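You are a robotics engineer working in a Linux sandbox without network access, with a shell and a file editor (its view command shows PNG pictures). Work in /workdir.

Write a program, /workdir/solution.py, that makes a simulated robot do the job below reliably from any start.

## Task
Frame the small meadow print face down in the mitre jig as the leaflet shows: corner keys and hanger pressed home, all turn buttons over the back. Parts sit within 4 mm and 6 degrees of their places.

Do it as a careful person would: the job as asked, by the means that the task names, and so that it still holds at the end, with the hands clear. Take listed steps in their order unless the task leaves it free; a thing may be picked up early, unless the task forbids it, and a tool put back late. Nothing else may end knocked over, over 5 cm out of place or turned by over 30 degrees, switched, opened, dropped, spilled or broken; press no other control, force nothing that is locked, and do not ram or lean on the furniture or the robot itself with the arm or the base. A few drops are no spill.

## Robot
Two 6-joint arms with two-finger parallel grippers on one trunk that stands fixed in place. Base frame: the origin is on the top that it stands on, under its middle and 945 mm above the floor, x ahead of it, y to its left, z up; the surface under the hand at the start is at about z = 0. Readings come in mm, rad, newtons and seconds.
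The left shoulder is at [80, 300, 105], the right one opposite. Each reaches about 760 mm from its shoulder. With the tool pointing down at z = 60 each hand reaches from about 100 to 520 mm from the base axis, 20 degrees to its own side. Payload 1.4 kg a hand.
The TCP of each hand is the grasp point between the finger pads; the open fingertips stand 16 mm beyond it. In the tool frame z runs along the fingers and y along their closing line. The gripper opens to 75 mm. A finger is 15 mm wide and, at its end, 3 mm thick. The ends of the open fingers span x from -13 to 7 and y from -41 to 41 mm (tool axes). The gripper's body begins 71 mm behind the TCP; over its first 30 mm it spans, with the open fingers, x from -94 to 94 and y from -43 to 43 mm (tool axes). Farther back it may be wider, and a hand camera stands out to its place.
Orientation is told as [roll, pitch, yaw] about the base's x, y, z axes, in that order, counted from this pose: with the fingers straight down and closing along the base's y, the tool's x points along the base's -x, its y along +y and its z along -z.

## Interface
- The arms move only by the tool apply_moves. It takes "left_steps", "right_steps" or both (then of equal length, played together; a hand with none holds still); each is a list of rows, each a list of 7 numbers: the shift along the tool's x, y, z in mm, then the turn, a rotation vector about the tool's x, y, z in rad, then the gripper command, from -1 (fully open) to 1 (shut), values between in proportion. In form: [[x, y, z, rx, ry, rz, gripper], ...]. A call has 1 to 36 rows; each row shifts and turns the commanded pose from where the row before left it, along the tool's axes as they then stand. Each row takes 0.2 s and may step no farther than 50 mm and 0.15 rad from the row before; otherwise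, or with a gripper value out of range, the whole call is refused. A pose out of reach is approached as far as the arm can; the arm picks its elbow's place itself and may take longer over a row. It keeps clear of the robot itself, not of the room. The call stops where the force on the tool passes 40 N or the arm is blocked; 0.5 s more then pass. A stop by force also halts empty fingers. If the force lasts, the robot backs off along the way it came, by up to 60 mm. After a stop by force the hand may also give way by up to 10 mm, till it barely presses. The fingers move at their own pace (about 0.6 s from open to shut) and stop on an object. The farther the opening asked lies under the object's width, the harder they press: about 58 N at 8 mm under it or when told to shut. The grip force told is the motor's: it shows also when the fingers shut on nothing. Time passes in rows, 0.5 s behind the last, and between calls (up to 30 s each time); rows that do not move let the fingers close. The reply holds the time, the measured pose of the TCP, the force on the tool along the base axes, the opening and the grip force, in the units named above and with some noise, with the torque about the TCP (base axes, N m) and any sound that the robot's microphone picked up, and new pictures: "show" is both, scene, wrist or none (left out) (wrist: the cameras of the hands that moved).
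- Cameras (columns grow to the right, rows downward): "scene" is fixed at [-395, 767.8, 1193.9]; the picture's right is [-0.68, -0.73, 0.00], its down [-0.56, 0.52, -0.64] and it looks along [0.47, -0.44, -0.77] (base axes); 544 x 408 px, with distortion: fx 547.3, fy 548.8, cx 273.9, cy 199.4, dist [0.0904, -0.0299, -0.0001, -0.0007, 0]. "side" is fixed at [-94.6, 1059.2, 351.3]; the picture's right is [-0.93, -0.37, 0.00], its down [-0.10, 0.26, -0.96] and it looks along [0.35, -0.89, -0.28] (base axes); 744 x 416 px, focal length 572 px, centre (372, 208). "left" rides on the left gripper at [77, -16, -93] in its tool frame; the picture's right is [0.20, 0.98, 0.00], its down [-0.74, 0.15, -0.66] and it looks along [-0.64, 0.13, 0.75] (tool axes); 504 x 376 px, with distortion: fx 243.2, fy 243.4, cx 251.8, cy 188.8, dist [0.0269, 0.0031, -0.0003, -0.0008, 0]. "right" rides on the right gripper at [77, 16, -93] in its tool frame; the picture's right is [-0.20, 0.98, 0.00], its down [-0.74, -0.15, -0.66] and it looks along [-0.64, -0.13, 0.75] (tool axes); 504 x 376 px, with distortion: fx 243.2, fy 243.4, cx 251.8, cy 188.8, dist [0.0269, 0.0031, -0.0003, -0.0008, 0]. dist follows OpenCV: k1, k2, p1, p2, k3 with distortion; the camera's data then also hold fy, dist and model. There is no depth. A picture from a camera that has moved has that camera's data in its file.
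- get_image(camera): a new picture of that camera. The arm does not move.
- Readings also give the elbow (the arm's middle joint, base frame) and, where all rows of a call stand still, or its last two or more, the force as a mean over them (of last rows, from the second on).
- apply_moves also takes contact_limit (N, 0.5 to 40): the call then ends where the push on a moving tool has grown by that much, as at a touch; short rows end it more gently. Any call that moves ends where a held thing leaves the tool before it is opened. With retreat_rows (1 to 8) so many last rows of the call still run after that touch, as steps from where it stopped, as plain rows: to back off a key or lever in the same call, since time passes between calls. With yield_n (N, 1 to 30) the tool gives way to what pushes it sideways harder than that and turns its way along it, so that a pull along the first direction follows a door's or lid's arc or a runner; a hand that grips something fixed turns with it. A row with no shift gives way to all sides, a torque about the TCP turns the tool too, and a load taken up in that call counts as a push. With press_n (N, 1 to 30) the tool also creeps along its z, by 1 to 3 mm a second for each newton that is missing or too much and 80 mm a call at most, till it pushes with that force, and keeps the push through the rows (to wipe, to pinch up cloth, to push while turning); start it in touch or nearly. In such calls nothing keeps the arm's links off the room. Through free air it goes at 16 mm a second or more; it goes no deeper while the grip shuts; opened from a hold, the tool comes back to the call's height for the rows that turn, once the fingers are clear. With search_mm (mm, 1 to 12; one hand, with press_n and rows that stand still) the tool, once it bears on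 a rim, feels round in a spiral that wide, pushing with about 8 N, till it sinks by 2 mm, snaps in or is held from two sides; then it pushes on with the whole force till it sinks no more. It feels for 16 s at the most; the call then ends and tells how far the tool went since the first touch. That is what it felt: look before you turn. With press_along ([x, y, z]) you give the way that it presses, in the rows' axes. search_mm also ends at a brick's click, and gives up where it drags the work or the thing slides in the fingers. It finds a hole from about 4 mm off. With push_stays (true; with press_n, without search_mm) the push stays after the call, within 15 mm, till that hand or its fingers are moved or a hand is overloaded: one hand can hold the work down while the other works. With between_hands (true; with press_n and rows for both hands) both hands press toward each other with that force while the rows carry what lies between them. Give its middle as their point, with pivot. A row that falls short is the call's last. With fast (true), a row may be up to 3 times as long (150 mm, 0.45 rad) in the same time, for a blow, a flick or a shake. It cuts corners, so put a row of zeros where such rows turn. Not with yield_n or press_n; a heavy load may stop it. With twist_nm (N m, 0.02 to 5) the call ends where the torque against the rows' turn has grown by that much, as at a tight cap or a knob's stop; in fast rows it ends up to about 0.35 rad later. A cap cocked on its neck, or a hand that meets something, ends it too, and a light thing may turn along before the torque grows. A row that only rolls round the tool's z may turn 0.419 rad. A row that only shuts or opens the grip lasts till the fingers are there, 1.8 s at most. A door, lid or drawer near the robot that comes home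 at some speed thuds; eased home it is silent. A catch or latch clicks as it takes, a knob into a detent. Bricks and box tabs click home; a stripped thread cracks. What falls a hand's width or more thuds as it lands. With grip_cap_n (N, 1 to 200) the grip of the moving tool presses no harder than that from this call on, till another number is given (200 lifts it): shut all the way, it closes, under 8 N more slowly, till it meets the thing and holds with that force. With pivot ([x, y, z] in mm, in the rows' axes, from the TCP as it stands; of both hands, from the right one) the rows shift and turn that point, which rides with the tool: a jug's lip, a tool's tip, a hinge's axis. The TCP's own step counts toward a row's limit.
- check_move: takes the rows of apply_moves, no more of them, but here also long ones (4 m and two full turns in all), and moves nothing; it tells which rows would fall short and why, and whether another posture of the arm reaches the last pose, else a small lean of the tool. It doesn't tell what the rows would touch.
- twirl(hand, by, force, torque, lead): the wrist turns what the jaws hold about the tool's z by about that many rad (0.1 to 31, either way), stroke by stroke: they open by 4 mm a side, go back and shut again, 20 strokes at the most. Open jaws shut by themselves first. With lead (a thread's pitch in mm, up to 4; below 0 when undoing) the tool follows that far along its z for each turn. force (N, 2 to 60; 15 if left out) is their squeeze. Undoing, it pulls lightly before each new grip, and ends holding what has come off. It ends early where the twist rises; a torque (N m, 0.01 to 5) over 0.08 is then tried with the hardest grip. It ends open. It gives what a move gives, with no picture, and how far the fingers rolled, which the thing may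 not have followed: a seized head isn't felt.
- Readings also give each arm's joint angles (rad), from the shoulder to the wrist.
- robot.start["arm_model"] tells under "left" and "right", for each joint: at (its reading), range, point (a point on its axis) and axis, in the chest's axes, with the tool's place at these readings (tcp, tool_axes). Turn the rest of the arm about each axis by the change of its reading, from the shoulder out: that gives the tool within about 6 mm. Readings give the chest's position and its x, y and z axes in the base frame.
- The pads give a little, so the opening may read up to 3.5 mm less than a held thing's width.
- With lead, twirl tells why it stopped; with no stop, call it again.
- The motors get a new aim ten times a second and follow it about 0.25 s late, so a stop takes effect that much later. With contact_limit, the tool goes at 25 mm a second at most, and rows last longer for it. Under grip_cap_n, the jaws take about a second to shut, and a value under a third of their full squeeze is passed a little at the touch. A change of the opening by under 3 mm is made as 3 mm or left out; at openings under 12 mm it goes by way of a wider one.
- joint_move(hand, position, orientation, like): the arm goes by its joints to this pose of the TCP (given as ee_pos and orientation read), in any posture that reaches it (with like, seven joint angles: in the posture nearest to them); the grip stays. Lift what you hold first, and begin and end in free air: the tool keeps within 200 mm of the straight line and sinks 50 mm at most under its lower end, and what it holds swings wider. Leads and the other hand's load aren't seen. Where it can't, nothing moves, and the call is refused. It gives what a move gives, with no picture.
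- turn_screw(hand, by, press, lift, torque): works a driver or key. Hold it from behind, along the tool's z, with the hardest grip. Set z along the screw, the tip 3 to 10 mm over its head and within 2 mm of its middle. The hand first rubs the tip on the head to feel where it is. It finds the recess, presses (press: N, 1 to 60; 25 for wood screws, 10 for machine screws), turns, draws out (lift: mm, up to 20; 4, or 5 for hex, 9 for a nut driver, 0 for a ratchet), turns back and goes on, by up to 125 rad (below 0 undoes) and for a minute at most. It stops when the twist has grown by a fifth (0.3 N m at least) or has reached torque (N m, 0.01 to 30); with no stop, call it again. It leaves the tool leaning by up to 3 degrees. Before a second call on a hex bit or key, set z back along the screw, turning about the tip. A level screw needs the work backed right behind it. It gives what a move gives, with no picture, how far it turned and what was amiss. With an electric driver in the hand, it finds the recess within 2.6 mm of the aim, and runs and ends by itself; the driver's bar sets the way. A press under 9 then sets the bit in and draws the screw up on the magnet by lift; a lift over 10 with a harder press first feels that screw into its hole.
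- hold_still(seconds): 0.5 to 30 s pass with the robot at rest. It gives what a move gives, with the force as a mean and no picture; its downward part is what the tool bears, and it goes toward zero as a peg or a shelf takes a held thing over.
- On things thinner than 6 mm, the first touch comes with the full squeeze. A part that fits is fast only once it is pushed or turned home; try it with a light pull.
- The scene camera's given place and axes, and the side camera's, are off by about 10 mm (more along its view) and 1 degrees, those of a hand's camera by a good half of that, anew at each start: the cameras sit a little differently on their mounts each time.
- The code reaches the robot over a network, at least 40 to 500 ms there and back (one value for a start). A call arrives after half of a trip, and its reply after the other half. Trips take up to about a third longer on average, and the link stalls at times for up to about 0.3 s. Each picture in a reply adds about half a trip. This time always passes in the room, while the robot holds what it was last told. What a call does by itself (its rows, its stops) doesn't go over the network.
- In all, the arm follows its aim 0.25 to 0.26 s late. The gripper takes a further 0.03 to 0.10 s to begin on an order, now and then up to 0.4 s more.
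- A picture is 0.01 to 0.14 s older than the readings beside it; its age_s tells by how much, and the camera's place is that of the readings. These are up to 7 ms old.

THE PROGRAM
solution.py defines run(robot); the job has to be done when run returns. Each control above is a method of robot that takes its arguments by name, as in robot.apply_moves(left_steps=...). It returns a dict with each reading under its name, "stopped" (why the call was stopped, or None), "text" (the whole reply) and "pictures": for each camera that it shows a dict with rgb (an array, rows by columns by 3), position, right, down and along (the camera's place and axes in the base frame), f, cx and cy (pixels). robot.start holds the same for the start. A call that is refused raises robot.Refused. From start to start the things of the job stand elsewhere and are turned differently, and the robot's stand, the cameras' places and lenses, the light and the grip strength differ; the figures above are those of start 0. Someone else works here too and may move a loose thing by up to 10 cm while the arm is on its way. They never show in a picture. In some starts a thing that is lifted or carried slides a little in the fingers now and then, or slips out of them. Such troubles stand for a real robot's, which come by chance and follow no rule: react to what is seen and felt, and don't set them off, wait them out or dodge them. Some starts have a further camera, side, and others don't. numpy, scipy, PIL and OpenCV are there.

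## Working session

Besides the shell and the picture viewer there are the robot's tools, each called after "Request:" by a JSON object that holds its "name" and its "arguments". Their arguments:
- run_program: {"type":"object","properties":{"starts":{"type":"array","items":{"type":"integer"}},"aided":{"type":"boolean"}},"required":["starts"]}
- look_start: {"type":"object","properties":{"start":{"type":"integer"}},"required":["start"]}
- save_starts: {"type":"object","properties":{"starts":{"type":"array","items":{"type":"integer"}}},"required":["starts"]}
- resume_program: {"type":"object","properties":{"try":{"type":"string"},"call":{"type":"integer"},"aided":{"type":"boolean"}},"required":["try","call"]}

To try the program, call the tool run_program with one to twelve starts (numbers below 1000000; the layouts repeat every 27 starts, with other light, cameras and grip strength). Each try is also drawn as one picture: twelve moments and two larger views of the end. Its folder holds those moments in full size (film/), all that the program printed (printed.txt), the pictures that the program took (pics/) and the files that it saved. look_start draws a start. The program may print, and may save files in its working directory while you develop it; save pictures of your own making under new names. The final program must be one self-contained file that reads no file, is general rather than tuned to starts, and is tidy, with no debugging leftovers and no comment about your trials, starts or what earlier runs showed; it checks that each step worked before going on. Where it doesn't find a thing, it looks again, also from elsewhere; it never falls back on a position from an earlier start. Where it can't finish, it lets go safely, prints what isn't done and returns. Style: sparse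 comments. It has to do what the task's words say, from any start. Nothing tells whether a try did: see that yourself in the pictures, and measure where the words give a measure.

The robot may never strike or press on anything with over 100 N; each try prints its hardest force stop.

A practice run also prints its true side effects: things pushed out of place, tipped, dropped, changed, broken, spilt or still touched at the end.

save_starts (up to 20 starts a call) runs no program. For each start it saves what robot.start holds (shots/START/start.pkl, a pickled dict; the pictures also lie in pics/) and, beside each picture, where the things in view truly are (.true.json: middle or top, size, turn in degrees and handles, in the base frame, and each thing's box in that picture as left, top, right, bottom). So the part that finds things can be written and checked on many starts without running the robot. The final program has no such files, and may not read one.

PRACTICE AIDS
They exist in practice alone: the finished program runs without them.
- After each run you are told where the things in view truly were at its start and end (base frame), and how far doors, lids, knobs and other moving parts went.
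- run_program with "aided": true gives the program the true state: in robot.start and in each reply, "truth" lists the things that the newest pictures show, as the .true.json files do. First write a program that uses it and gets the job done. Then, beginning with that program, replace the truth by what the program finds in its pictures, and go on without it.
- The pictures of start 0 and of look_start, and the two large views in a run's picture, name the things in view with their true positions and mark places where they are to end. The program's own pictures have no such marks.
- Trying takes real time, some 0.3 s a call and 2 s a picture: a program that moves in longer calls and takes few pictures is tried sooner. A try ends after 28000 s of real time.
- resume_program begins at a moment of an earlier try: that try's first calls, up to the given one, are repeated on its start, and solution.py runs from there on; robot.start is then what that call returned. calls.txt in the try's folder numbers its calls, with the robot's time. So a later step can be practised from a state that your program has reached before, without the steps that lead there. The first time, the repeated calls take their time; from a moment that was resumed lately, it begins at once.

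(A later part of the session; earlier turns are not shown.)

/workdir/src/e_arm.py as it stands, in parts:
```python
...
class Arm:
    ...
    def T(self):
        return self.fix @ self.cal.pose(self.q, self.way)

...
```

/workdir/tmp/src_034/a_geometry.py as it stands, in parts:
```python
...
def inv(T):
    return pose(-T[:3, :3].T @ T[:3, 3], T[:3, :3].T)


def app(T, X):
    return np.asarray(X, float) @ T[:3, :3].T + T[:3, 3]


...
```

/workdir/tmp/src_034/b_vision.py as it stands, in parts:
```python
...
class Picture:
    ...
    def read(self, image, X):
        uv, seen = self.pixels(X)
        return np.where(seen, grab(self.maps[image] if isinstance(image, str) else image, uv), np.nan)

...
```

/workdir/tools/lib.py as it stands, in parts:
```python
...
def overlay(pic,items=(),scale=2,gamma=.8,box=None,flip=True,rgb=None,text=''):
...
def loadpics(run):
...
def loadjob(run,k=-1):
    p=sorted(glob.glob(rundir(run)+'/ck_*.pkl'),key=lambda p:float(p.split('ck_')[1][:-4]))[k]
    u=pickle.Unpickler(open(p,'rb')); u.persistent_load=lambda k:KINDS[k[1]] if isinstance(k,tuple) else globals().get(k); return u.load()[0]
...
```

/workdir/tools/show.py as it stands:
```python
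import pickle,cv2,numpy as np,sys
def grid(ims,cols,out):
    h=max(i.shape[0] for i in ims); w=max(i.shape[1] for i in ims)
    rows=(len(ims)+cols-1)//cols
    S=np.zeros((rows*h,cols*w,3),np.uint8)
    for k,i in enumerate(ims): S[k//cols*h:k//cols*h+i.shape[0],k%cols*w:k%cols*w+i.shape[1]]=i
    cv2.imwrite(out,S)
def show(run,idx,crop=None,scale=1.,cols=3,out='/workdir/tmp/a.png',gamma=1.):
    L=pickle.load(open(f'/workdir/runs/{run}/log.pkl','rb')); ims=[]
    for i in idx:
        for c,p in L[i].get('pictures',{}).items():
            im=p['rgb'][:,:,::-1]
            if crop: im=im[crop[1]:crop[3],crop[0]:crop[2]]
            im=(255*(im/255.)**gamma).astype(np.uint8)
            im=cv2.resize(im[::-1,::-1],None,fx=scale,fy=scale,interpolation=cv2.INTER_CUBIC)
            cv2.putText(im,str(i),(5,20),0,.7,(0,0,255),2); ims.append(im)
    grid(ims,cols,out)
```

Request:
{"name": "run_program", "arguments": {"starts": [27,42,41,71,72,74,75,77,78,65], "aided": true}}

```text
start 27: the program ran to its end; ended at 1889 s after 1143 calls; force stops 0; side effects: none; picture: runs/038_start27/film.png
truly, at the start (base frame, mm): long walnut moulding middle [353.0, 373.0, 11.0], turned -3.0 degrees; short walnut moulding middle [117.0, 434.0, 11.0], turned -170.0 degrees; long walnut moulding middle [257.0, 590.0, 11.0], turned 18.0 degrees; short walnut moulding middle [236.0, 303.0, 11.0], turned -171.0 degrees; acrylic glazing middle [468.0, -185.0, 70.0], turned -4.0 degrees; window mount middle [462.0, -256.0, 70.0], turned -4.0 degrees; small meadow print middle [470.0, -149.0, 70.0], turned -4.0 degrees; foam filler sheet middle [465.0, -222.0, 70.0], turned -4.0 degrees; hardboard back middle [459.0, -296.0, 70.0], turned -4.0 degrees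; dovetail key middle [119.0, 3.0, 8.0], turned 127.0 degrees; dovetail key middle [128.0, -182.0, 8.0], turned 106.0 degrees; dovetail key middle [328.0, -236.0, 8.0], turned -19.0 degrees; dovetail key middle [249.0, -56.0, 8.0], turned -85.0 degrees; press-on hanger middle [384.0, -360.0, 5.0], turned -82.0 degrees; second turn button middle [403.0, 373.0, 26.0], turned to 0.0 degrees (shut 0.0, open 110.0); first turn button middle [324.0, 377.0, 26.0], turned to 0.0 degrees (shut 0.0, open 110.0)
truly, at the end (base frame, mm): long walnut moulding middle [374.0, 115.0, 23.0], turned 90.0 degrees; short walnut moulding middle [301.0, 214.0, 23.0], turned 180.0 degrees; long walnut moulding middle [226.0, 115.0, 23.0], turned -90.0 degrees; short walnut moulding middle [300.0, 15.0, 23.0], turned 0.0 degrees; acrylic glazing middle [301.0, 114.0, 21.0], turned -91.0 degrees; window mount middle [300.0, 114.0, 23.0], turned -90.0 degrees; small meadow print middle [300.0, 115.0, 25.0], turned -90.0 degrees; foam filler sheet middle [300.0, 116.0, 28.0], turned -90.0 degrees; hardboard back middle [300.0, 115.0, 35.0], turned -90.0 degrees; dovetail key middle [374.0, 15.0, 28.0], turned 89.0 degrees; dovetail key middle [226.0, 215.0, 28.0], turned 89.0 degrees; dovetail key middle [375.0, 215.0, 28.0], turned 1.0 degrees; third turn button middle [301.0, 202.0, 38.0], turned to 89.9 degrees (shut 0.0, open 110.0); fourth turn button middle [239.0, 154.0, 38.0], turned to 89.7 degrees (shut 0.0, open 110.0); second turn button middle [362.0, 154.0, 38.0], turned to 89.7 degrees (shut 0.0, open 110.0); easel leaflet middle [265.0, -606.0, -72.0], turned 0.0 degrees
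truly, parts that move: second turn button turns from 0 (shut) to 110 (open) degrees: 0 at the start, 0 to 89.7 on the way, 89.7 at the end; first turn button turns from 0 (shut) to 110 (open) degrees: 0 at the start, 0 to 89.4 on the way, 89.4 at the end; third turn button turns from 0 (shut) to 110 (open) degrees: 0 at the start, 0 to 89.9 on the way, 89.9 at the end; fourth turn button turns from 0 (shut) to 110 (open) degrees: 0 at the start, 0 to 89.7 on the way, 89.7 at the end; sixth turn button turns from 0 (shut) to 110 (open) degrees: 0 at the start, 0 to 89.8 on the way, 89.8 at the end; fifth turn button turns from 0 (shut) to 110 (open) degrees: 0 at the start, 0 to 89.7 on the way, 89.7 at the end
<run_path>.Failed: the hanger sits askew

start 42: the program ran to its end; ended at 1581 s after 916 calls; force stops 0; side effects: none; picture: runs/038_start42/film.png
truly, at the start (base frame, mm): long walnut moulding middle [268.0, 167.0, 11.0], turned 35.0 degrees; short walnut moulding middle [344.0, 288.0, 11.0], turned -3.0 degrees; long walnut moulding middle [420.0, 350.0, 11.0], turned -2.0 degrees; short walnut moulding middle [390.0, 440.0, 11.0], turned -4.0 degrees; acrylic glazing middle [474.0, -411.0, 70.0], turned 13.0 degrees; window mount middle [489.0, -482.0, 70.0], turned 13.0 degrees; small meadow print middle [466.0, -376.0, 70.0], turned 13.0 degrees; foam filler sheet middle [482.0, -448.0, 70.0], turned 13.0 degrees; hardboard back middle [498.0, -520.0, 70.0], turned 13.0 degrees; dovetail key middle [332.0, -413.0, 8.0], turned 103.0 degrees; dovetail key middle [229.0, -225.0, 8.0], turned 47.0 degrees; dovetail key middle [296.0, -342.0, 8.0], turned 31.0 degrees; dovetail key middle [306.0, -490.0, 8.0], turned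 137.0 degrees; press-on hanger middle [306.0, -552.0, 5.0], turned -168.0 degrees; third turn button middle [355.0, 289.0, 26.0], turned to 0.0 degrees (shut 0.0, open 110.0); fourth turn button middle [391.0, 353.0, 26.0], turned to 0.0 degrees (shut 0.0, open 110.0)
truly, at the end (base frame, mm): long walnut moulding middle [374.0, -85.0, 23.0], turned 90.0 degrees; short walnut moulding middle [300.0, -185.0, 23.0], turned 0.0 degrees; long walnut moulding middle [226.0, -85.0, 23.0], turned -90.0 degrees; short walnut moulding middle [300.0, 14.0, 23.0], turned 180.0 degrees; window mount middle [300.0, -86.0, 23.0], turned -90.0 degrees; small meadow print middle [300.0, -86.0, 25.0], turned -90.0 degrees; foam filler sheet middle [300.0, -85.0, 28.0], turned -91.0 degrees; hardboard back middle [302.0, -85.0, 35.0], turned -90.0 degrees; dovetail key middle [225.0, -185.0, 28.0], turned 0.0 degrees; dovetail key middle [225.0, 15.0, 28.0], turned 89.0 degrees; dovetail key middle [375.0, 15.0, 28.0], turned 180.0 degrees; dovetail key middle [375.0, -185.0, 28.0], turned 90.0 degrees; press-on hanger middle [333.0, -85.0, 38.0], turned -89.0 degrees; wave print middle [293.0, 585.0, 21.0], turned -90.0 degrees; bow print middle [293.0, 675.0, 21.0], turned -90.0 degrees; third turn button middle [300.0, -173.0, 38.0], turned to 89.5 degrees (shut 0.0, open 110.0)
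truly, parts that move: third turn button turns from 0 (shut) to 110 (open) degrees: 0 at the start, 0 to 89.5 on the way, 89.5 at the end; fourth turn button turns from 0 (shut) to 110 (open) degrees: 0 at the start, 0 to 90.1 on the way, 90.1 at the end; sixth turn button turns from 0 (shut) to 110 (open) degrees: 0 at the start, 0 to 90 on the way, 90 at the end; first turn button turns from 0 (shut) to 110 (open) degrees: 0 at the start, 0 to 89.7 on the way, 89.7 at the end; second turn button turns from 0 (shut) to 110 (open) degrees: 0 at the start, 0 to 90 on the way, 90 at the end; fifth turn button turns from 0 (shut) to 110 (open) degrees: 0 at the start, 0 to 89.8 on the way, 89.8 at the end
DONE

start 41: the program ran to its end; ended at 1544 s after 982 calls; force stops 0; side effects: none; picture: runs/038_start41/film.png
truly, at the start (base frame, mm): long walnut moulding middle [301.0, 338.0, 11.0], turned 16.0 degrees; short walnut moulding middle [331.0, 545.0, 11.0], turned -6.0 degrees; long walnut moulding middle [484.0, 632.0, 11.0], turned -12.0 degrees; short walnut moulding middle [454.0, 450.0, 11.0], turned -1.0 degrees; acrylic glazing middle [446.0, -178.0, 70.0], turned 2.0 degrees; window mount middle [448.0, -248.0, 70.0], turned 2.0 degrees; small meadow print middle [445.0, -142.0, 70.0], turned 2.0 degrees; foam filler sheet middle [447.0, -215.0, 70.0], turned 2.0 degrees; hardboard back middle [449.0, -289.0, 70.0], turned 2.0 degrees; dovetail key middle [187.0, -70.0, 8.0], turned 149.0 degrees; dovetail key middle [177.0, -209.0, 8.0], turned 80.0 degrees; dovetail key middle [489.0, -352.0, 8.0], turned 55.0 degrees; dovetail key middle [250.0, -262.0, 8.0], turned -7.0 degrees; second turn button middle [348.0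, 354.0, 26.0], turned to 0.0 degrees (shut 0.0, open 110.0); slotted sheet holder middle [447.0, -215.0, 13.0], turned -88.0 degrees; first turn button middle [272.0, 332.0, 26.0], turned to 0.0 degrees (shut 0.0, open 110.0)
truly, at the end (base frame, mm): long walnut moulding middle [374.0, 115.0, 23.0], turned 90.0 degrees; short walnut moulding middle [300.0, 15.0, 23.0], turned 0.0 degrees; long walnut moulding middle [226.0, 115.0, 23.0], turned -90.0 degrees; short walnut moulding middle [301.0, 214.0, 23.0], turned 180.0 degrees; acrylic glazing middle [300.0, 114.0, 21.0], turned -90.0 degrees; window mount middle [300.0, 115.0, 23.0], turned -90.0 degrees; small meadow print middle [301.0, 116.0, 25.0], turned -91.0 degrees; foam filler sheet middle [300.0, 116.0, 28.0], turned -90.0 degrees; hardboard back middle [301.0, 116.0, 35.0], turned -90.0 degrees; dovetail key middle [375.0, 215.0, 28.0], turned 1.0 degrees; dovetail key middle [374.0, 15.0, 28.0], turned -91.0 degrees; dovetail key middle [225.0, 15.0, 28.0], turned 0.0 degrees; dovetail key middle [226.0, 215.0, 28.0], turned -90.0 degrees; press-on hanger middle [333.0, 116.0, 38.0], turned -90.0 degrees; sixth turn button middle [300.0, 202.0, 38.0], turned to 89.6 degrees (shut 0.0, open 110.0); fourth turn button middle [238.0, 154.0, 38.0], turned to 89.5 degrees (shut 0.0, open 110.0)
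truly, parts that move: second turn button turns from 0 (shut) to 110 (open) degrees: 0 at the start, 0 to 89.5 on the way, 89.4 at the end; first turn button turns from 0 (shut) to 110 (open) degrees: 0 at the start, 0 to 89.6 on the way, 89.6 at the end; third turn button turns from 0 (shut) to 110 (open) degrees: 0 at the start, 0 to 89.5 on the way, 89.5 at the end; sixth turn button turns from 0 (shut) to 110 (open) degrees: 0 at the start, 0 to 89.6 on the way, 89.6 at the end; fourth turn button turns from 0 (shut) to 110 (open) degrees: 0 at the start, 0 to 89.5 on the way, 89.5 at the end; fifth turn button turns from 0 (shut) to 110 (open) degrees: 0 at the start, 0 to 89 on the way, 89 at the end
DONE

start 71: the program ran to its end; ended at 1683 s after 983 calls; force stops 0; side effects: none; picture: runs/038_start71/film.png
truly, at the start (base frame, mm): long walnut moulding middle [277.0, 144.0, 11.0], turned 16.0 degrees; short walnut moulding middle [446.0, 309.0, 11.0], turned -5.0 degrees; long walnut moulding middle [345.0, 402.0, 11.0], turned 167.0 degrees; short walnut moulding middle [414.0, 230.0, 11.0], turned -1.0 degrees; acrylic glazing middle [415.0, -384.0, 70.0], turned -5.0 degrees; window mount middle [408.0, -456.0, 70.0], turned -5.0 degrees; small meadow print middle [418.0, -348.0, 70.0], turned -5.0 degrees; foam filler sheet middle [411.0, -421.0, 70.0], turned -5.0 degrees; hardboard back middle [404.0, -495.0, 70.0], turned -5.0 degrees; dovetail key middle [138.0, -505.0, 8.0], turned -99.0 degrees; dovetail key middle [238.0, -240.0, 8.0], turned 135.0 degrees; dovetail key middle [461.0, -582.0, 8.0], turned 123.0 degrees; dovetail key middle [159.0, -399.0, 8.0], turned 40.0 degrees; press-on hanger middle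 [360.0, -256.0, 5.0], turned -140.0 degrees; third turn button middle [456.0, 310.0, 26.0], turned to 0.0 degrees (shut 0.0, open 110.0); sixth turn button middle [424.0, 231.0, 26.0], turned to 0.0 degrees (shut 0.0, open 110.0)
truly, at the end (base frame, mm): long walnut moulding middle [374.0, -86.0, 23.0], turned 90.0 degrees; short walnut moulding middle [299.0, -185.0, 23.0], turned 0.0 degrees; long walnut moulding middle [226.0, -85.0, 23.0], turned -90.0 degrees; short walnut moulding middle [300.0, 14.0, 23.0], turned 180.0 degrees; acrylic glazing middle [299.0, -86.0, 21.0], turned -90.0 degrees; window mount middle [300.0, -86.0, 23.0], turned -90.0 degrees; small meadow print middle [300.0, -85.0, 25.0], turned -90.0 degrees; foam filler sheet middle [299.0, -86.0, 28.0], turned -90.0 degrees; hardboard back middle [301.0, -86.0, 35.0], turned -90.0 degrees; dovetail key middle [374.0, -186.0, 28.0], turned 89.0 degrees; dovetail key middle [225.0, -185.0, 28.0], turned 180.0 degrees; dovetail key middle [225.0, 15.0, 28.0], turned -90.0 degrees; press-on hanger middle [331.0, -91.0, 38.0], turned -119.0 degrees; wave print middle [293.0, 585.0, 21.0], turned -90.0 degrees; slotted sheet holder middle [411.0, -422.0, 13.0], turned -95.0 degrees; third turn button middle [300.0, -173.0, 38.0], turned to 89.3 degrees (shut 0.0, open 110.0)
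truly, parts that move: third turn button turns from 0 (shut) to 110 (open) degrees: 0 at the start, 0 to 89.3 on the way, 89.3 at the end; sixth turn button turns from 0 (shut) to 110 (open) degrees: 0 at the start, 0 to 89.7 on the way, 89.7 at the end; fifth turn button turns from 0 (shut) to 110 (open) degrees: 0 at the start, 0 to 89.7 on the way, 89.7 at the end; fourth turn button turns from 0 (shut) to 110 (open) degrees: 0 at the start, 0 to 89.7 on the way, 89.7 at the end; first turn button turns from 0 (shut) to 110 (open) degrees: 0 at the start, 0 to 89.1 on the way, 89.1 at the end; second turn button turns from 0 (shut) to 110 (open) degrees: 0 at the start, 0 to 89.5 on the way, 89.5 at the end
<run_path>.Failed: the hanger sits askew

start 72: the program ran to its end; ended at 1569 s after 981 calls; force stops 0; side effects: none; picture: runs/038_start72/film.png
truly, at the start (base frame, mm): long walnut moulding middle [461.0, 675.0, 11.0], turned 7.0 degrees; short walnut moulding middle [377.0, 520.0, 11.0], turned -18.0 degrees; long walnut moulding middle [395.0, 602.0, 11.0], turned 2.0 degrees; short walnut moulding middle [283.0, 409.0, 11.0], turned -4.0 degrees; acrylic glazing middle [404.0, -203.0, 70.0], turned 1.0 degrees; window mount middle [404.0, -272.0, 70.0], turned 1.0 degrees; small meadow print middle [403.0, -167.0, 70.0], turned 1.0 degrees; foam filler sheet middle [404.0, -239.0, 70.0], turned 1.0 degrees; hardboard back middle [405.0, -313.0, 70.0], turned 1.0 degrees; dovetail key middle [190.0, -96.0, 8.0], turned -145.0 degrees; dovetail key middle [276.0, -280.0, 8.0], turned -48.0 degrees; dovetail key middle [352.0, -386.0, 8.0], turned -73.0 degrees; dovetail key middle [256.0, -69.0, 8.0], turned 139.0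 degrees; press-on hanger middle [463.0, -381.0, 5.0], turned -100.0 degrees; slotted sheet holder middle [404.0, -239.0, 13.0], turned -89.0 degrees; sixth turn button middle [293.0, 411.0, 26.0], turned to 0.0 degrees (shut 0.0, open 110.0)
truly, at the end (base frame, mm): long walnut moulding middle [226.0, 115.0, 23.0], turned -90.0 degrees; short walnut moulding middle [301.0, 214.0, 23.0], turned -180.0 degrees; long walnut moulding middle [374.0, 114.0, 23.0], turned 90.0 degrees; short walnut moulding middle [300.0, 15.0, 23.0], turned 0.0 degrees; acrylic glazing middle [300.0, 114.0, 21.0], turned -91.0 degrees; window mount middle [300.0, 114.0, 23.0], turned -91.0 degrees; small meadow print middle [301.0, 114.0, 25.0], turned -90.0 degrees; foam filler sheet middle [300.0, 114.0, 28.0], turned -90.0 degrees; hardboard back middle [300.0, 115.0, 35.0], turned -90.0 degrees; dovetail key middle [375.0, 14.0, 28.0], turned 90.0 degrees; dovetail key middle [225.0, 15.0, 28.0], turned -1.0 degrees; dovetail key middle [226.0, 215.0, 28.0], turned -91.0 degrees; dovetail key middle [375.0, 215.0, 28.0], turned 180.0 degrees; press-on hanger middle [332.0, 115.0, 38.0], turned -89.0 degrees; third turn button middle [301.0, 202.0, 38.0], turned to 90.0 degrees (shut 0.0, open 110.0); first turn button middle [239.0, 154.0, 38.0], turned to 90.0 degrees (shut 0.0, open 110.0)
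truly, parts that move: sixth turn button turns from 0 (shut) to 110 (open) degrees: 0 at the start, 0 to 89.3 on the way, 89.3 at the end; third turn button turns from 0 (shut) to 110 (open) degrees: 0 at the start, 0 to 90 on the way, 90 at the end; fourth turn button turns from 0 (shut) to 110 (open) degrees: 0 at the start, 0 to 90 on the way, 90 at the end; fifth turn button turns from 0 (shut) to 110 (open) degrees: 0 at the start, 0 to 89.7 on the way, 89.7 at the end; first turn button turns from 0 (shut) to 110 (open) degrees: 0 at the start, 0 to 90 on the way, 90 at the end; second turn button turns from 0 (shut) to 110 (open) degrees: 0 at the start, 0 to 89.5 on the way, 89.5 at the end
DONE

start 74: the program ran to its end; ended at 1704 s after 940 calls; force stops 0; side effects: none; picture: runs/038_start74/film.png
truly, at the start (base frame, mm): long walnut moulding middle [214.0, 166.0, 11.0], turned 170.0 degrees; short walnut moulding middle [365.0, 299.0, 11.0], turned 0.0 degrees; long walnut moulding middle [385.0, 349.0, 11.0], turned 1.0 degrees; short walnut moulding middle [438.0, 244.0, 11.0], turned -5.0 degrees; acrylic glazing middle [489.0, -376.0, 70.0], turned 0.0 degrees; window mount middle [490.0, -448.0, 70.0], turned 0.0 degrees; small meadow print middle [489.0, -340.0, 70.0], turned 0.0 degrees; foam filler sheet middle [490.0, -413.0, 70.0], turned 0.0 degrees; hardboard back middle [490.0, -487.0, 70.0], turned 0.0 degrees; dovetail key middle [223.0, -368.0, 8.0], turned -130.0 degrees; dovetail key middle [248.0, -592.0, 8.0], turned -48.0 degrees; dovetail key middle [341.0, -327.0, 8.0], turned 69.0 degrees; dovetail key middle [252.0, -245.0, 8.0], turned 87.0 degrees; press-on hanger middle [331.0, -501.0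, 5.0], turned 59.0 degrees; third turn button middle [375.0, 301.0, 26.0], turned to 0.0 degrees (shut 0.0, open 110.0); fourth turn button middle [356.0, 350.0, 26.0], turned to 0.0 degrees (shut 0.0, open 110.0)
truly, at the end (base frame, mm): long walnut moulding middle [374.0, -85.0, 23.0], turned 90.0 degrees; short walnut moulding middle [300.0, 15.0, 23.0], turned -180.0 degrees; long walnut moulding middle [226.0, -85.0, 23.0], turned -90.0 degrees; short walnut moulding middle [300.0, -185.0, 23.0], turned 0.0 degrees; acrylic glazing middle [301.0, -83.0, 21.0], turned -90.0 degrees; window mount middle [300.0, -86.0, 23.0], turned -90.0 degrees; small meadow print middle [301.0, -86.0, 25.0], turned -90.0 degrees; foam filler sheet middle [301.0, -86.0, 28.0], turned -90.0 degrees; hardboard back middle [302.0, -85.0, 35.0], turned -90.0 degrees; dovetail key middle [374.0, 15.0, 28.0], turned 1.0 degrees; dovetail key middle [375.0, -185.0, 28.0], turned -88.0 degrees; dovetail key middle [226.0, -185.0, 28.0], turned 0.0 degrees; dovetail key middle [225.0, 15.0, 28.0], turned -90.0 degrees; press-on hanger middle [333.0, -86.0, 38.0], turned -91.0 degrees; wave print middle [293.0, 585.0, 21.0], turned -90.0 degrees; sixth turn button middle [300.0, -173.0, 38.0], turned to 89.2 degrees (shut 0.0, open 110.0)
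truly, parts that move: third turn button turns from 0 (shut) to 110 (open) degrees: 0 at the start, 0 to 89.5 on the way, 89.5 at the end; fourth turn button turns from 0 (shut) to 110 (open) degrees: 0 at the start, 0 to 90.2 on the way, 90.2 at the end; second turn button turns from 0 (shut) to 110 (open) degrees: 0 at the start, 0 to 89.8 on the way, 89.8 at the end; first turn button turns from 0 (shut) to 110 (open) degrees: 0 at the start, 0 to 89.2 on the way, 89.2 at the end; sixth turn button turns from 0 (shut) to 110 (open) degrees: 0 at the start, 0 to 89.2 on the way, 89.2 at the end; fifth turn button turns from 0 (shut) to 110 (open) degrees: -0 at the start, -0 to 90.2 on the way, 90.2 at the end
DONE

start 75: the program ran to its end; ended at 1610 s after 883 calls; force stops 0; side effects: none; picture: runs/038_start75/film.png
truly, at the start (base frame, mm): long walnut moulding middle [205.0, 153.0, 11.0], turned -179.0 degrees; short walnut moulding middle [316.0, 332.0, 11.0], turned -13.0 degrees; long walnut moulding middle [388.0, 459.0, 11.0], turned 177.0 degrees; short walnut moulding middle [468.0, 185.0, 11.0], turned -2.0 degrees; acrylic glazing middle [488.0, -380.0, 70.0], turned -5.0 degrees; window mount middle [481.0, -452.0, 70.0], turned -5.0 degrees; small meadow print middle [491.0, -343.0, 70.0], turned -5.0 degrees; foam filler sheet middle [484.0, -417.0, 70.0], turned -5.0 degrees; hardboard back middle [478.0, -491.0, 70.0], turned -5.0 degrees; dovetail key middle [374.0, -243.0, 8.0], turned 56.0 degrees; dovetail key middle [255.0, -361.0, 8.0], turned -75.0 degrees; dovetail key middle [240.0, -514.0, 8.0], turned 109.0 degrees; dovetail key middle [270.0, -458.0, 8.0], turned -47.0 degrees; press-on hanger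 middle [147.0, -269.0, 5.0], turned -175.0 degrees; third turn button middle [326.0, 331.0, 26.0], turned to 0.0 degrees (shut 0.0, open 110.0); sixth turn button middle [478.0, 187.0, 26.0], turned to 0.0 degrees (shut 0.0, open 110.0)
truly, at the end (base frame, mm): long walnut moulding middle [374.0, -85.0, 23.0], turned 90.0 degrees; short walnut moulding middle [300.0, -185.0, 23.0], turned 0.0 degrees; long walnut moulding middle [226.0, -86.0, 23.0], turned -90.0 degrees; short walnut moulding middle [301.0, 15.0, 23.0], turned 180.0 degrees; acrylic glazing middle [301.0, -85.0, 21.0], turned -90.0 degrees; window mount middle [300.0, -86.0, 23.0], turned -90.0 degrees; small meadow print middle [299.0, -86.0, 25.0], turned -90.0 degrees; foam filler sheet middle [301.0, -85.0, 28.0], turned -90.0 degrees; hardboard back middle [301.0, -85.0, 35.0], turned -90.0 degrees; dovetail key middle [225.0, -185.0, 28.0], turned -179.0 degrees; dovetail key middle [375.0, 15.0, 28.0], turned -2.0 degrees; dovetail key middle [225.0, 14.0, 28.0], turned -90.0 degrees; dovetail key middle [374.0, -185.0, 28.0], turned -89.0 degrees; press-on hanger middle [304.0, -132.0, 38.0], turned -30.0 degrees; wave print middle [293.0, 585.0, 21.0], turned -90.0 degrees; third turn button middle [300.0, -173.0, 38.0], turned to 89.4 degrees (shut 0.0, open 110.0)
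truly, parts that move: third turn button turns from 0 (shut) to 110 (open) degrees: 0 at the start, 0 to 89.4 on the way, 89.4 at the end; sixth turn button turns from 0 (shut) to 110 (open) degrees: 0 at the start, 0 to 89.5 on the way, 89.5 at the end; fifth turn button turns from 0 (shut) to 110 (open) degrees: 0 at the start, 0 to 90.9 on the way, 90.9 at the end; first turn button turns from 0 (shut) to 110 (open) degrees: 0 at the start, 0 to 89.5 on the way, 89.5 at the end; second turn button turns from 0 (shut) to 110 (open) degrees: 0 at the start, 0 to 90.3 on the way, 90 at the end; fourth turn button turns from 0 (shut) to 110 (open) degrees: 0 at the start, 0 to 90.5 on the way, 90.5 at the end
<run_path>.Failed: not found: hanger

start 77: the simulator could not run this start; take another

start 78: the program ran to its end; ended at 1590 s after 540 calls; force stops 0; side effects: none; picture: runs/038_start78/film.png
truly, at the start (base frame, mm): long walnut moulding middle [268.0, 130.0, 11.0], turned 160.0 degrees; short walnut moulding middle [342.0, 254.0, 11.0], turned -2.0 degrees; long walnut moulding middle [365.0, 361.0, 11.0], turned 0.0 degrees; short walnut moulding middle [437.0, 442.0, 11.0], turned 2.0 degrees; acrylic glazing middle [395.0, -449.0, 70.0], turned -17.0 degrees; window mount middle [374.0, -518.0, 70.0], turned -17.0 degrees; small meadow print middle [405.0, -414.0, 70.0], turned -17.0 degrees; foam filler sheet middle [384.0, -485.0, 70.0], turned -17.0 degrees; hardboard back middle [363.0, -556.0, 70.0], turned -17.0 degrees; dovetail key middle [218.0, -335.0, 8.0], turned 152.0 degrees; dovetail key middle [144.0, -484.0, 8.0], turned -156.0 degrees; dovetail key middle [253.0, -382.0, 8.0], turned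 124.0 degrees; dovetail key middle [381.0, -248.0, 8.0], turned -78.0 degrees; press-on hanger middle [107.0, -151.0, 5.0], turned -43.0 degrees; third turn button middle [352.0, 256.0, 26.0], turned to 0.0 degrees (shut 0.0, open 110.0); fifth turn button middle [415.0, 363.0, 26.0], turned to 0.0 degrees (shut 0.0, open 110.0)
truly, at the end (base frame, mm): long walnut moulding middle [374.0, -86.0, 23.0], turned 90.0 degrees; short walnut moulding middle [341.0, 208.0, 15.0], turned 5.0 degrees; long walnut moulding middle [226.0, -85.0, 23.0], turned -90.0 degrees; short walnut moulding middle [300.0, -185.0, 23.0], turned 0.0 degrees; acrylic glazing middle [395.0, -449.0, 70.0], turned -17.0 degrees; window mount middle [374.0, -518.0, 70.0], turned -17.0 degrees; small meadow print middle [405.0, -414.0, 70.0], turned -17.0 degrees; foam filler sheet middle [384.0, -485.0, 70.0], turned -17.0 degrees; hardboard back middle [363.0, -556.0, 70.0], turned -17.0 degrees; dovetail key middle [218.0, -335.0, 8.0], turned 152.0 degrees; dovetail key middle [144.0, -484.0, 8.0], turned -156.0 degrees; dovetail key middle [253.0, -382.0, 8.0], turned 124.0 degrees; dovetail key middle [381.0, -248.0, 8.0], turned -78.0 degrees; press-on hanger middle [107.0, -151.0, 5.0], turned -43.0 degrees; wave print middle [293.0, 585.0, 21.0], turned -90.0 degrees; slotted sheet holder middle [384.0, -485.0, 13.0], turned -107.0 degrees
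truly, parts that move: third turn button turns from 0 (shut) to 110 (open) degrees: 0 at the start, 0 to 0 on the way, -0 at the end; fifth turn button turns from 0 (shut) to 110 (open) degrees: 0 at the start, 0 to 0 on the way, 0 at the end; fourth turn button turns from 0 (shut) to 110 (open) degrees: 0 at the start, 0 to 0 on the way, 0 at the end; second turn button turns from 0 (shut) to 110 (open) degrees: 0 at the start, 0 to 0 on the way, 0 at the end; first turn button turns from 0 (shut) to 110 (open) degrees: 0 at the start, 0 to 0 on the way, 0 at the end; sixth turn button turns from 0 (shut) to 110 (open) degrees: 0 at the start, 0 to 0 on the way, 0 at the end
<run_path>.Failed: not found: short

start 65: the program ran to its end; ended at 816 s after 430 calls; force stops 0; side effects: none; picture: runs/038_start65/film.png
truly, at the start (base frame, mm): long walnut moulding middle [255.0, 360.0, 11.0], turned -3.0 degrees; short walnut moulding middle [411.0, 536.0, 11.0], turned 6.0 degrees; long walnut moulding middle [414.0, 598.0, 11.0], turned 2.0 degrees; short walnut moulding middle [418.0, 451.0, 11.0], turned -13.0 degrees; acrylic glazing middle [396.0, -180.0, 70.0], turned 5.0 degrees; window mount middle [402.0, -252.0, 70.0], turned 5.0 degrees; small meadow print middle [393.0, -144.0, 70.0], turned 5.0 degrees; foam filler sheet middle [399.0, -217.0, 70.0], turned 5.0 degrees; hardboard back middle [405.0, -291.0, 70.0], turned 5.0 degrees; dovetail key middle [80.0, -181.0, 8.0], turned -146.0 degrees; dovetail key middle [164.0, -377.0, 8.0], turned -93.0 degrees; dovetail key middle [464.0, -377.0, 8.0], turned 61.0 degrees; dovetail key middle [361.0, -381.0, 8.0], turned 39.0 degrees; press-on hanger middle [221.0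, -110.0, 5.0], turned 41.0 degrees; second turn button middle [305.0, 359.0, 26.0], turned to 0.0 degrees (shut 0.0, open 110.0); sixth turn button middle [428.0, 451.0, 26.0], turned to 0.0 degrees (shut 0.0, open 110.0)
truly, at the end (base frame, mm): long walnut moulding middle [374.0, 115.0, 23.0], turned 90.0 degrees; short walnut moulding middle [299.0, 215.0, 23.0], turned -180.0 degrees; long walnut moulding middle [226.0, 115.0, 23.0], turned -90.0 degrees; short walnut moulding middle [300.0, 15.0, 23.0], turned 0.0 degrees; acrylic glazing middle [396.0, -180.0, 70.0], turned 5.0 degrees; window mount middle [402.0, -252.0, 70.0], turned 5.0 degrees; small meadow print middle [393.0, -144.0, 70.0], turned 5.0 degrees; foam filler sheet middle [399.0, -217.0, 70.0], turned 5.0 degrees; hardboard back middle [405.0, -291.0, 70.0], turned 5.0 degrees; dovetail key middle [80.0, -178.0, 8.0], turned -146.0 degrees; dovetail key middle [225.0, 215.0, 28.0], turned 91.0 degrees; dovetail key middle [374.0, 215.0, 28.0], turned 180.0 degrees; press-on hanger middle [221.0, -110.0, 5.0], turned 41.0 degrees; third turn button middle [289.0, 213.0, 38.0], turned to 0.0 degrees (shut 0.0, open 110.0); fourth turn button middle [228.0, 144.0, 38.0], turned to 0.0 degrees (shut 0.0, open 110.0); slotted sheet holder middle [399.0, -218.0, 13.0], turned -85.0 degrees
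truly, parts that move: second turn button turns from 0 (shut) to 110 (open) degrees: 0 at the start, 0 to 0 on the way, 0 at the end; sixth turn button turns from 0 (shut) to 110 (open) degrees: 0 at the start, 0 to 0 on the way, 0 at the end; first turn button turns from 0 (shut) to 110 (open) degrees: 0 at the start, 0 to 0 on the way, 0 at the end; third turn button turns from 0 (shut) to 110 (open) degrees: 0 at the start, 0 to 0 on the way, 0 at the end; fourth turn button turns from 0 (shut) to 110 (open) degrees: 0 at the start, 0 to 0 on the way, 0 at the end; fifth turn button turns from 0 (shut) to 110 (open) degrees: 0 at the start, 0 to 0 on the way, 0 at the end
Refused: it found no way there; nothing moved
```

```bash
cd /workdir && for s in 27 71 75; do echo == $s; awk '/CHECKPOINT turn_buttons/{k=1} /leaving/{exit} k' runs/038_start$s/log.txt | grep -v "anchor 0.0" | cut -c1-130 | head -75; done
```

```text
== 27
[1102 p151] CHECKPOINT turn_buttons t 1827.1
[1102 p151] plan hanger [ 374.81 -362.51    0.  ] 8.94 right 12 [321.97 114.77  34.  ] 0.16 True
[1105 p152] refit 1.0 104 [ 1.03  0.51  1.49  0.06 -0.9   1.64]
[1108 p153] refit 0.99 95 [-0.58 -0.05  1.12  0.05 -1.07 -0.17]
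[1113 p153] grip 15.9 [ 0.44 -0.04  0.27 -0.1   0.27  0.3 ]
[1118 p154] anchor 0.84 21 [ 0.12 -0.2   0.16 -0.01 -0.02 -0.02]
[1118 p154] hold 0.91 40 [ -0.24  -0.72   0.87  -0.02  -0.11 -22.72]
[1118 p154] post 1.0 32 [-1.35 -1.63  0.    0.    0.    0.  ]
[1120 p154] offset [ 0.59 -0.84 -0.39  0.06  0.06  0.17] [-1.6 -1.  -2.3]
[1122 p155] anchor 1.0 39 [-0.07 -0.21 -0.04  0.01  0.   -0.03]
[1122 p155] hold 0.91 40 [-0.15  0.01 -0.08 -0.01 -0.22 -0.43]
[1122 p155] post 1.0 32 [-1.26 -1.79  0.    0.    0.    0.  ]
[1127 p155] dip 4 [-0.42  0.01  0.  ] 4.27
[1128 p155] dipped [ 0.27 -0.06  0.  ] 1.91 [-1.65  7.29 -4.18  2.6  -1.06 -7.91] [0.1 0.4 1.5]
[1129 p155] offset [ 0.13  0.52 -0.32  0.21 -0.17  0.07] [0.3 0.8 3.4]
[1129 p155] offset [ 0.13  0.52 -0.32  0.21 -0.17  0.07] [0.3 0.8 3.4]
[1130 p155] push 12.0 [-0.1 -0.1  6.9] [320.48 113.79  35.15] False
[1131 p155] push 21.25 [ 2.5  4.7 12.1] [320.99 114.44  34.76] False
[1132 p155] ODD apply_moves {} {'heard': 'snap'}
[1132 p155] push 26.17 [ 1.9  2.4 12.2] [321.02 114.74  33.64] True
[1138 p156] anchor 0.97 39 [-0.02  1.01 -0.08  0.01 -0.    0.04]
[1141 p157] anchor 1.0 15 [ 0.36 -0.11 -0.06 -0.01  0.   -0.02]
[1141 p157] refit 0.59 126 [ 1.28  2.   -1.21 -0.51 -0.09  7.8 ]
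[1141 p157] hanger True [ 1.28  2.   -1.21 -0.51 -0.09  7.8 ]
== 71
[949 p122] CHECKPOINT turn_buttons t 1633.0
[949 p122] plan hanger [ 353.64 -249.04    0.  ] 2.0 right 0 [321.68 -85.46  34.  ] -0.09 True
[952 p123] anchor 0.97 76 [ 0.55  0.21  0.33 -0.03 -0.02  0.07]
[952 p123] refit 0.97 102 [-0.19  0.07  1.08  0.03 -0.52 -0.13]
[955 p124] anchor 0.99 92 [-0.13 -0.25 -0.02  0.01  0.   -0.03]
[955 p124] refit 0.99 106 [-0.35  0.04  0.54  0.01 -0.55 -0.07]
[959 p124] grip 16.8 [ 1.23 -1.17  1.74  0.05  0.05  0.07]
[963 p125] anchor 0.57 27 [-0.16  0.32  0.16  0.01 -0.01  0.01]
[963 p125] hold 0.83 39 [-1.01 -0.02  1.28 -0.01 -0.03 25.87]
[963 p125] post 1.0 32 [-0.31 -0.92  0.    0.    0.    0.  ]
[964 p125] offset [ 0.04  1.4   0.56  0.16 -0.03  0.04] [2.9 2.4 2. ]
[966 p126] anchor 1.0 53 [ 0.75  0.78  0.67  0.05 -0.04  0.05]
[966 p126] hold 0.87 41 [ 0.16  0.09  0.21 -0.01 -0.1   4.14]
[966 p126] post 1.0 32 [-0.14 -1.45  0.    0.    0.    0.  ]
[969 p126] dip 2 [ 0.05 -0.23  0.  ] 4.45
[970 p126] dipped [-0.16 -0.22  0.  ] -4.02 [-1.24 25.21  4.97 -4.81  3.17 -0.53] [-3.  -1.2  0.5]
[971 p126] offset [-0.25  0.28  0.26 -0.09 -0.09  0.05] [2.2 1.5 4.5]
[971 p126] offset [-0.25  0.28  0.26 -0.09 -0.09  0.05] [2.2 1.5 4.5]
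[972 p126] push 11.25 [ 4.   1.4 11.5] [319.74 -85.41  32.27] False
[973 p126] ODD apply_moves {} {'heard': 'snap'}
[973 p126] push 16.67 [ 2.8  1.3 12.7] [318.65 -84.62  30.42] True
[979 p127] anchor 0.76 82 [-0.49 -0.36 -0.22 -0.03  0.02  0.09]
[982 p128] anchor 0.97 29 [-0.19  0.48 -0.2   0.02  0.01 -0.  ]
[982 p128] refit 0.59 123 [ 0.78  0.36 -0.39 -0.56 -1.05 -6.26]
[982 p128] hanger True [ 0.78  0.36 -0.39 -0.56 -1.05 -6.26]
== 75
[772 p109] CHECKPOINT turn_buttons t 1373.6
[772 p109] plan hanger [ 145.96 -259.64    0.  ] 23.67 right 49 [ 299.8  -140.34   34.  ] 59.82 False
[773 p109] ODD apply_moves {} {'right hand out of reach, approached as far as the arm can': "row 21 (row 21: the arm would meet th
[777 p110] anchor 0.82 129 [ 0.16 -0.06  0.29 -0.02 -0.01 -0.04]
[777 p110] refit 0.92 100 [-0.5  -0.33  0.48 -0.02 -0.08  1.64]
[780 p111] anchor 0.8 127 [-0.5   0.19  0.04 -0.    0.01 -0.06]
[780 p111] refit 0.98 87 [ 0.1  -0.06  1.09  0.07 -0.23  0.04]
[783 p111] grip 15.5 [ 0.09 -0.2   0.03  0.3   0.54 -0.06]
[787 p112] anchor 0.96 139 [-0.62 -0.33  0.43 -0.02  0.   -0.02]
[787 p112] hold 0.87 39 [ -3.64   0.67  -0.26  -0.     0.1  -15.36]
[788 p112] offset [-0.78 -0.68  0.54 -0.07 -0.03 -0.2 ] [2.  2.6 0.2]
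[789 p112] offset [ 0.33 -0.07 -0.19  0.01  0.34 -0.06] [1.4 0.3 2.9]
[794 p113] anchor 0.96 156 [ 1.47 -0.33 -0.03  0.01 -0.   -0.02]
[794 p113] patch [ 302.91 -133.82   41.  ]
[797 p114] anchor 0.73 46 [-0.5   0.78 -0.02  0.01  0.01  0.02]
[872 p137] anchor 0.96 166 [-0.73 -0.18 -0.41  0.03  0.01 -0.08]
```

```bash
cd /workdir && cat > tmp/v11.py <<'E'
exec(open('/workdir/tools/lib.py').read())
ims=[]
for run,ks in (('038_start27',(153,154,155,156,157)),('038_start71',(124,125,126,127,128)),('038_start75',(111,112,113,114,137))):
    P=loadpics(run); j=loadjob(run,-1)
    for n,k in enumerate(ks):
        p=P[k]; T=p.T@inv(p.mount)
        c=app(T,(0,0,20)) if n<3 and '75' not in run or n<2 else app(j.jig,(25,0,25)) if '75' not in run else np.array([303,-134,38.])
        ims.append(overlay(p,[],scale=3,gamma=.7,text=k,box=(c,65)))
grid(ims,5,'tmp/a.png')
E
rm tmp/a.png; python tmp/v11.py
```

```text
(no output)
```

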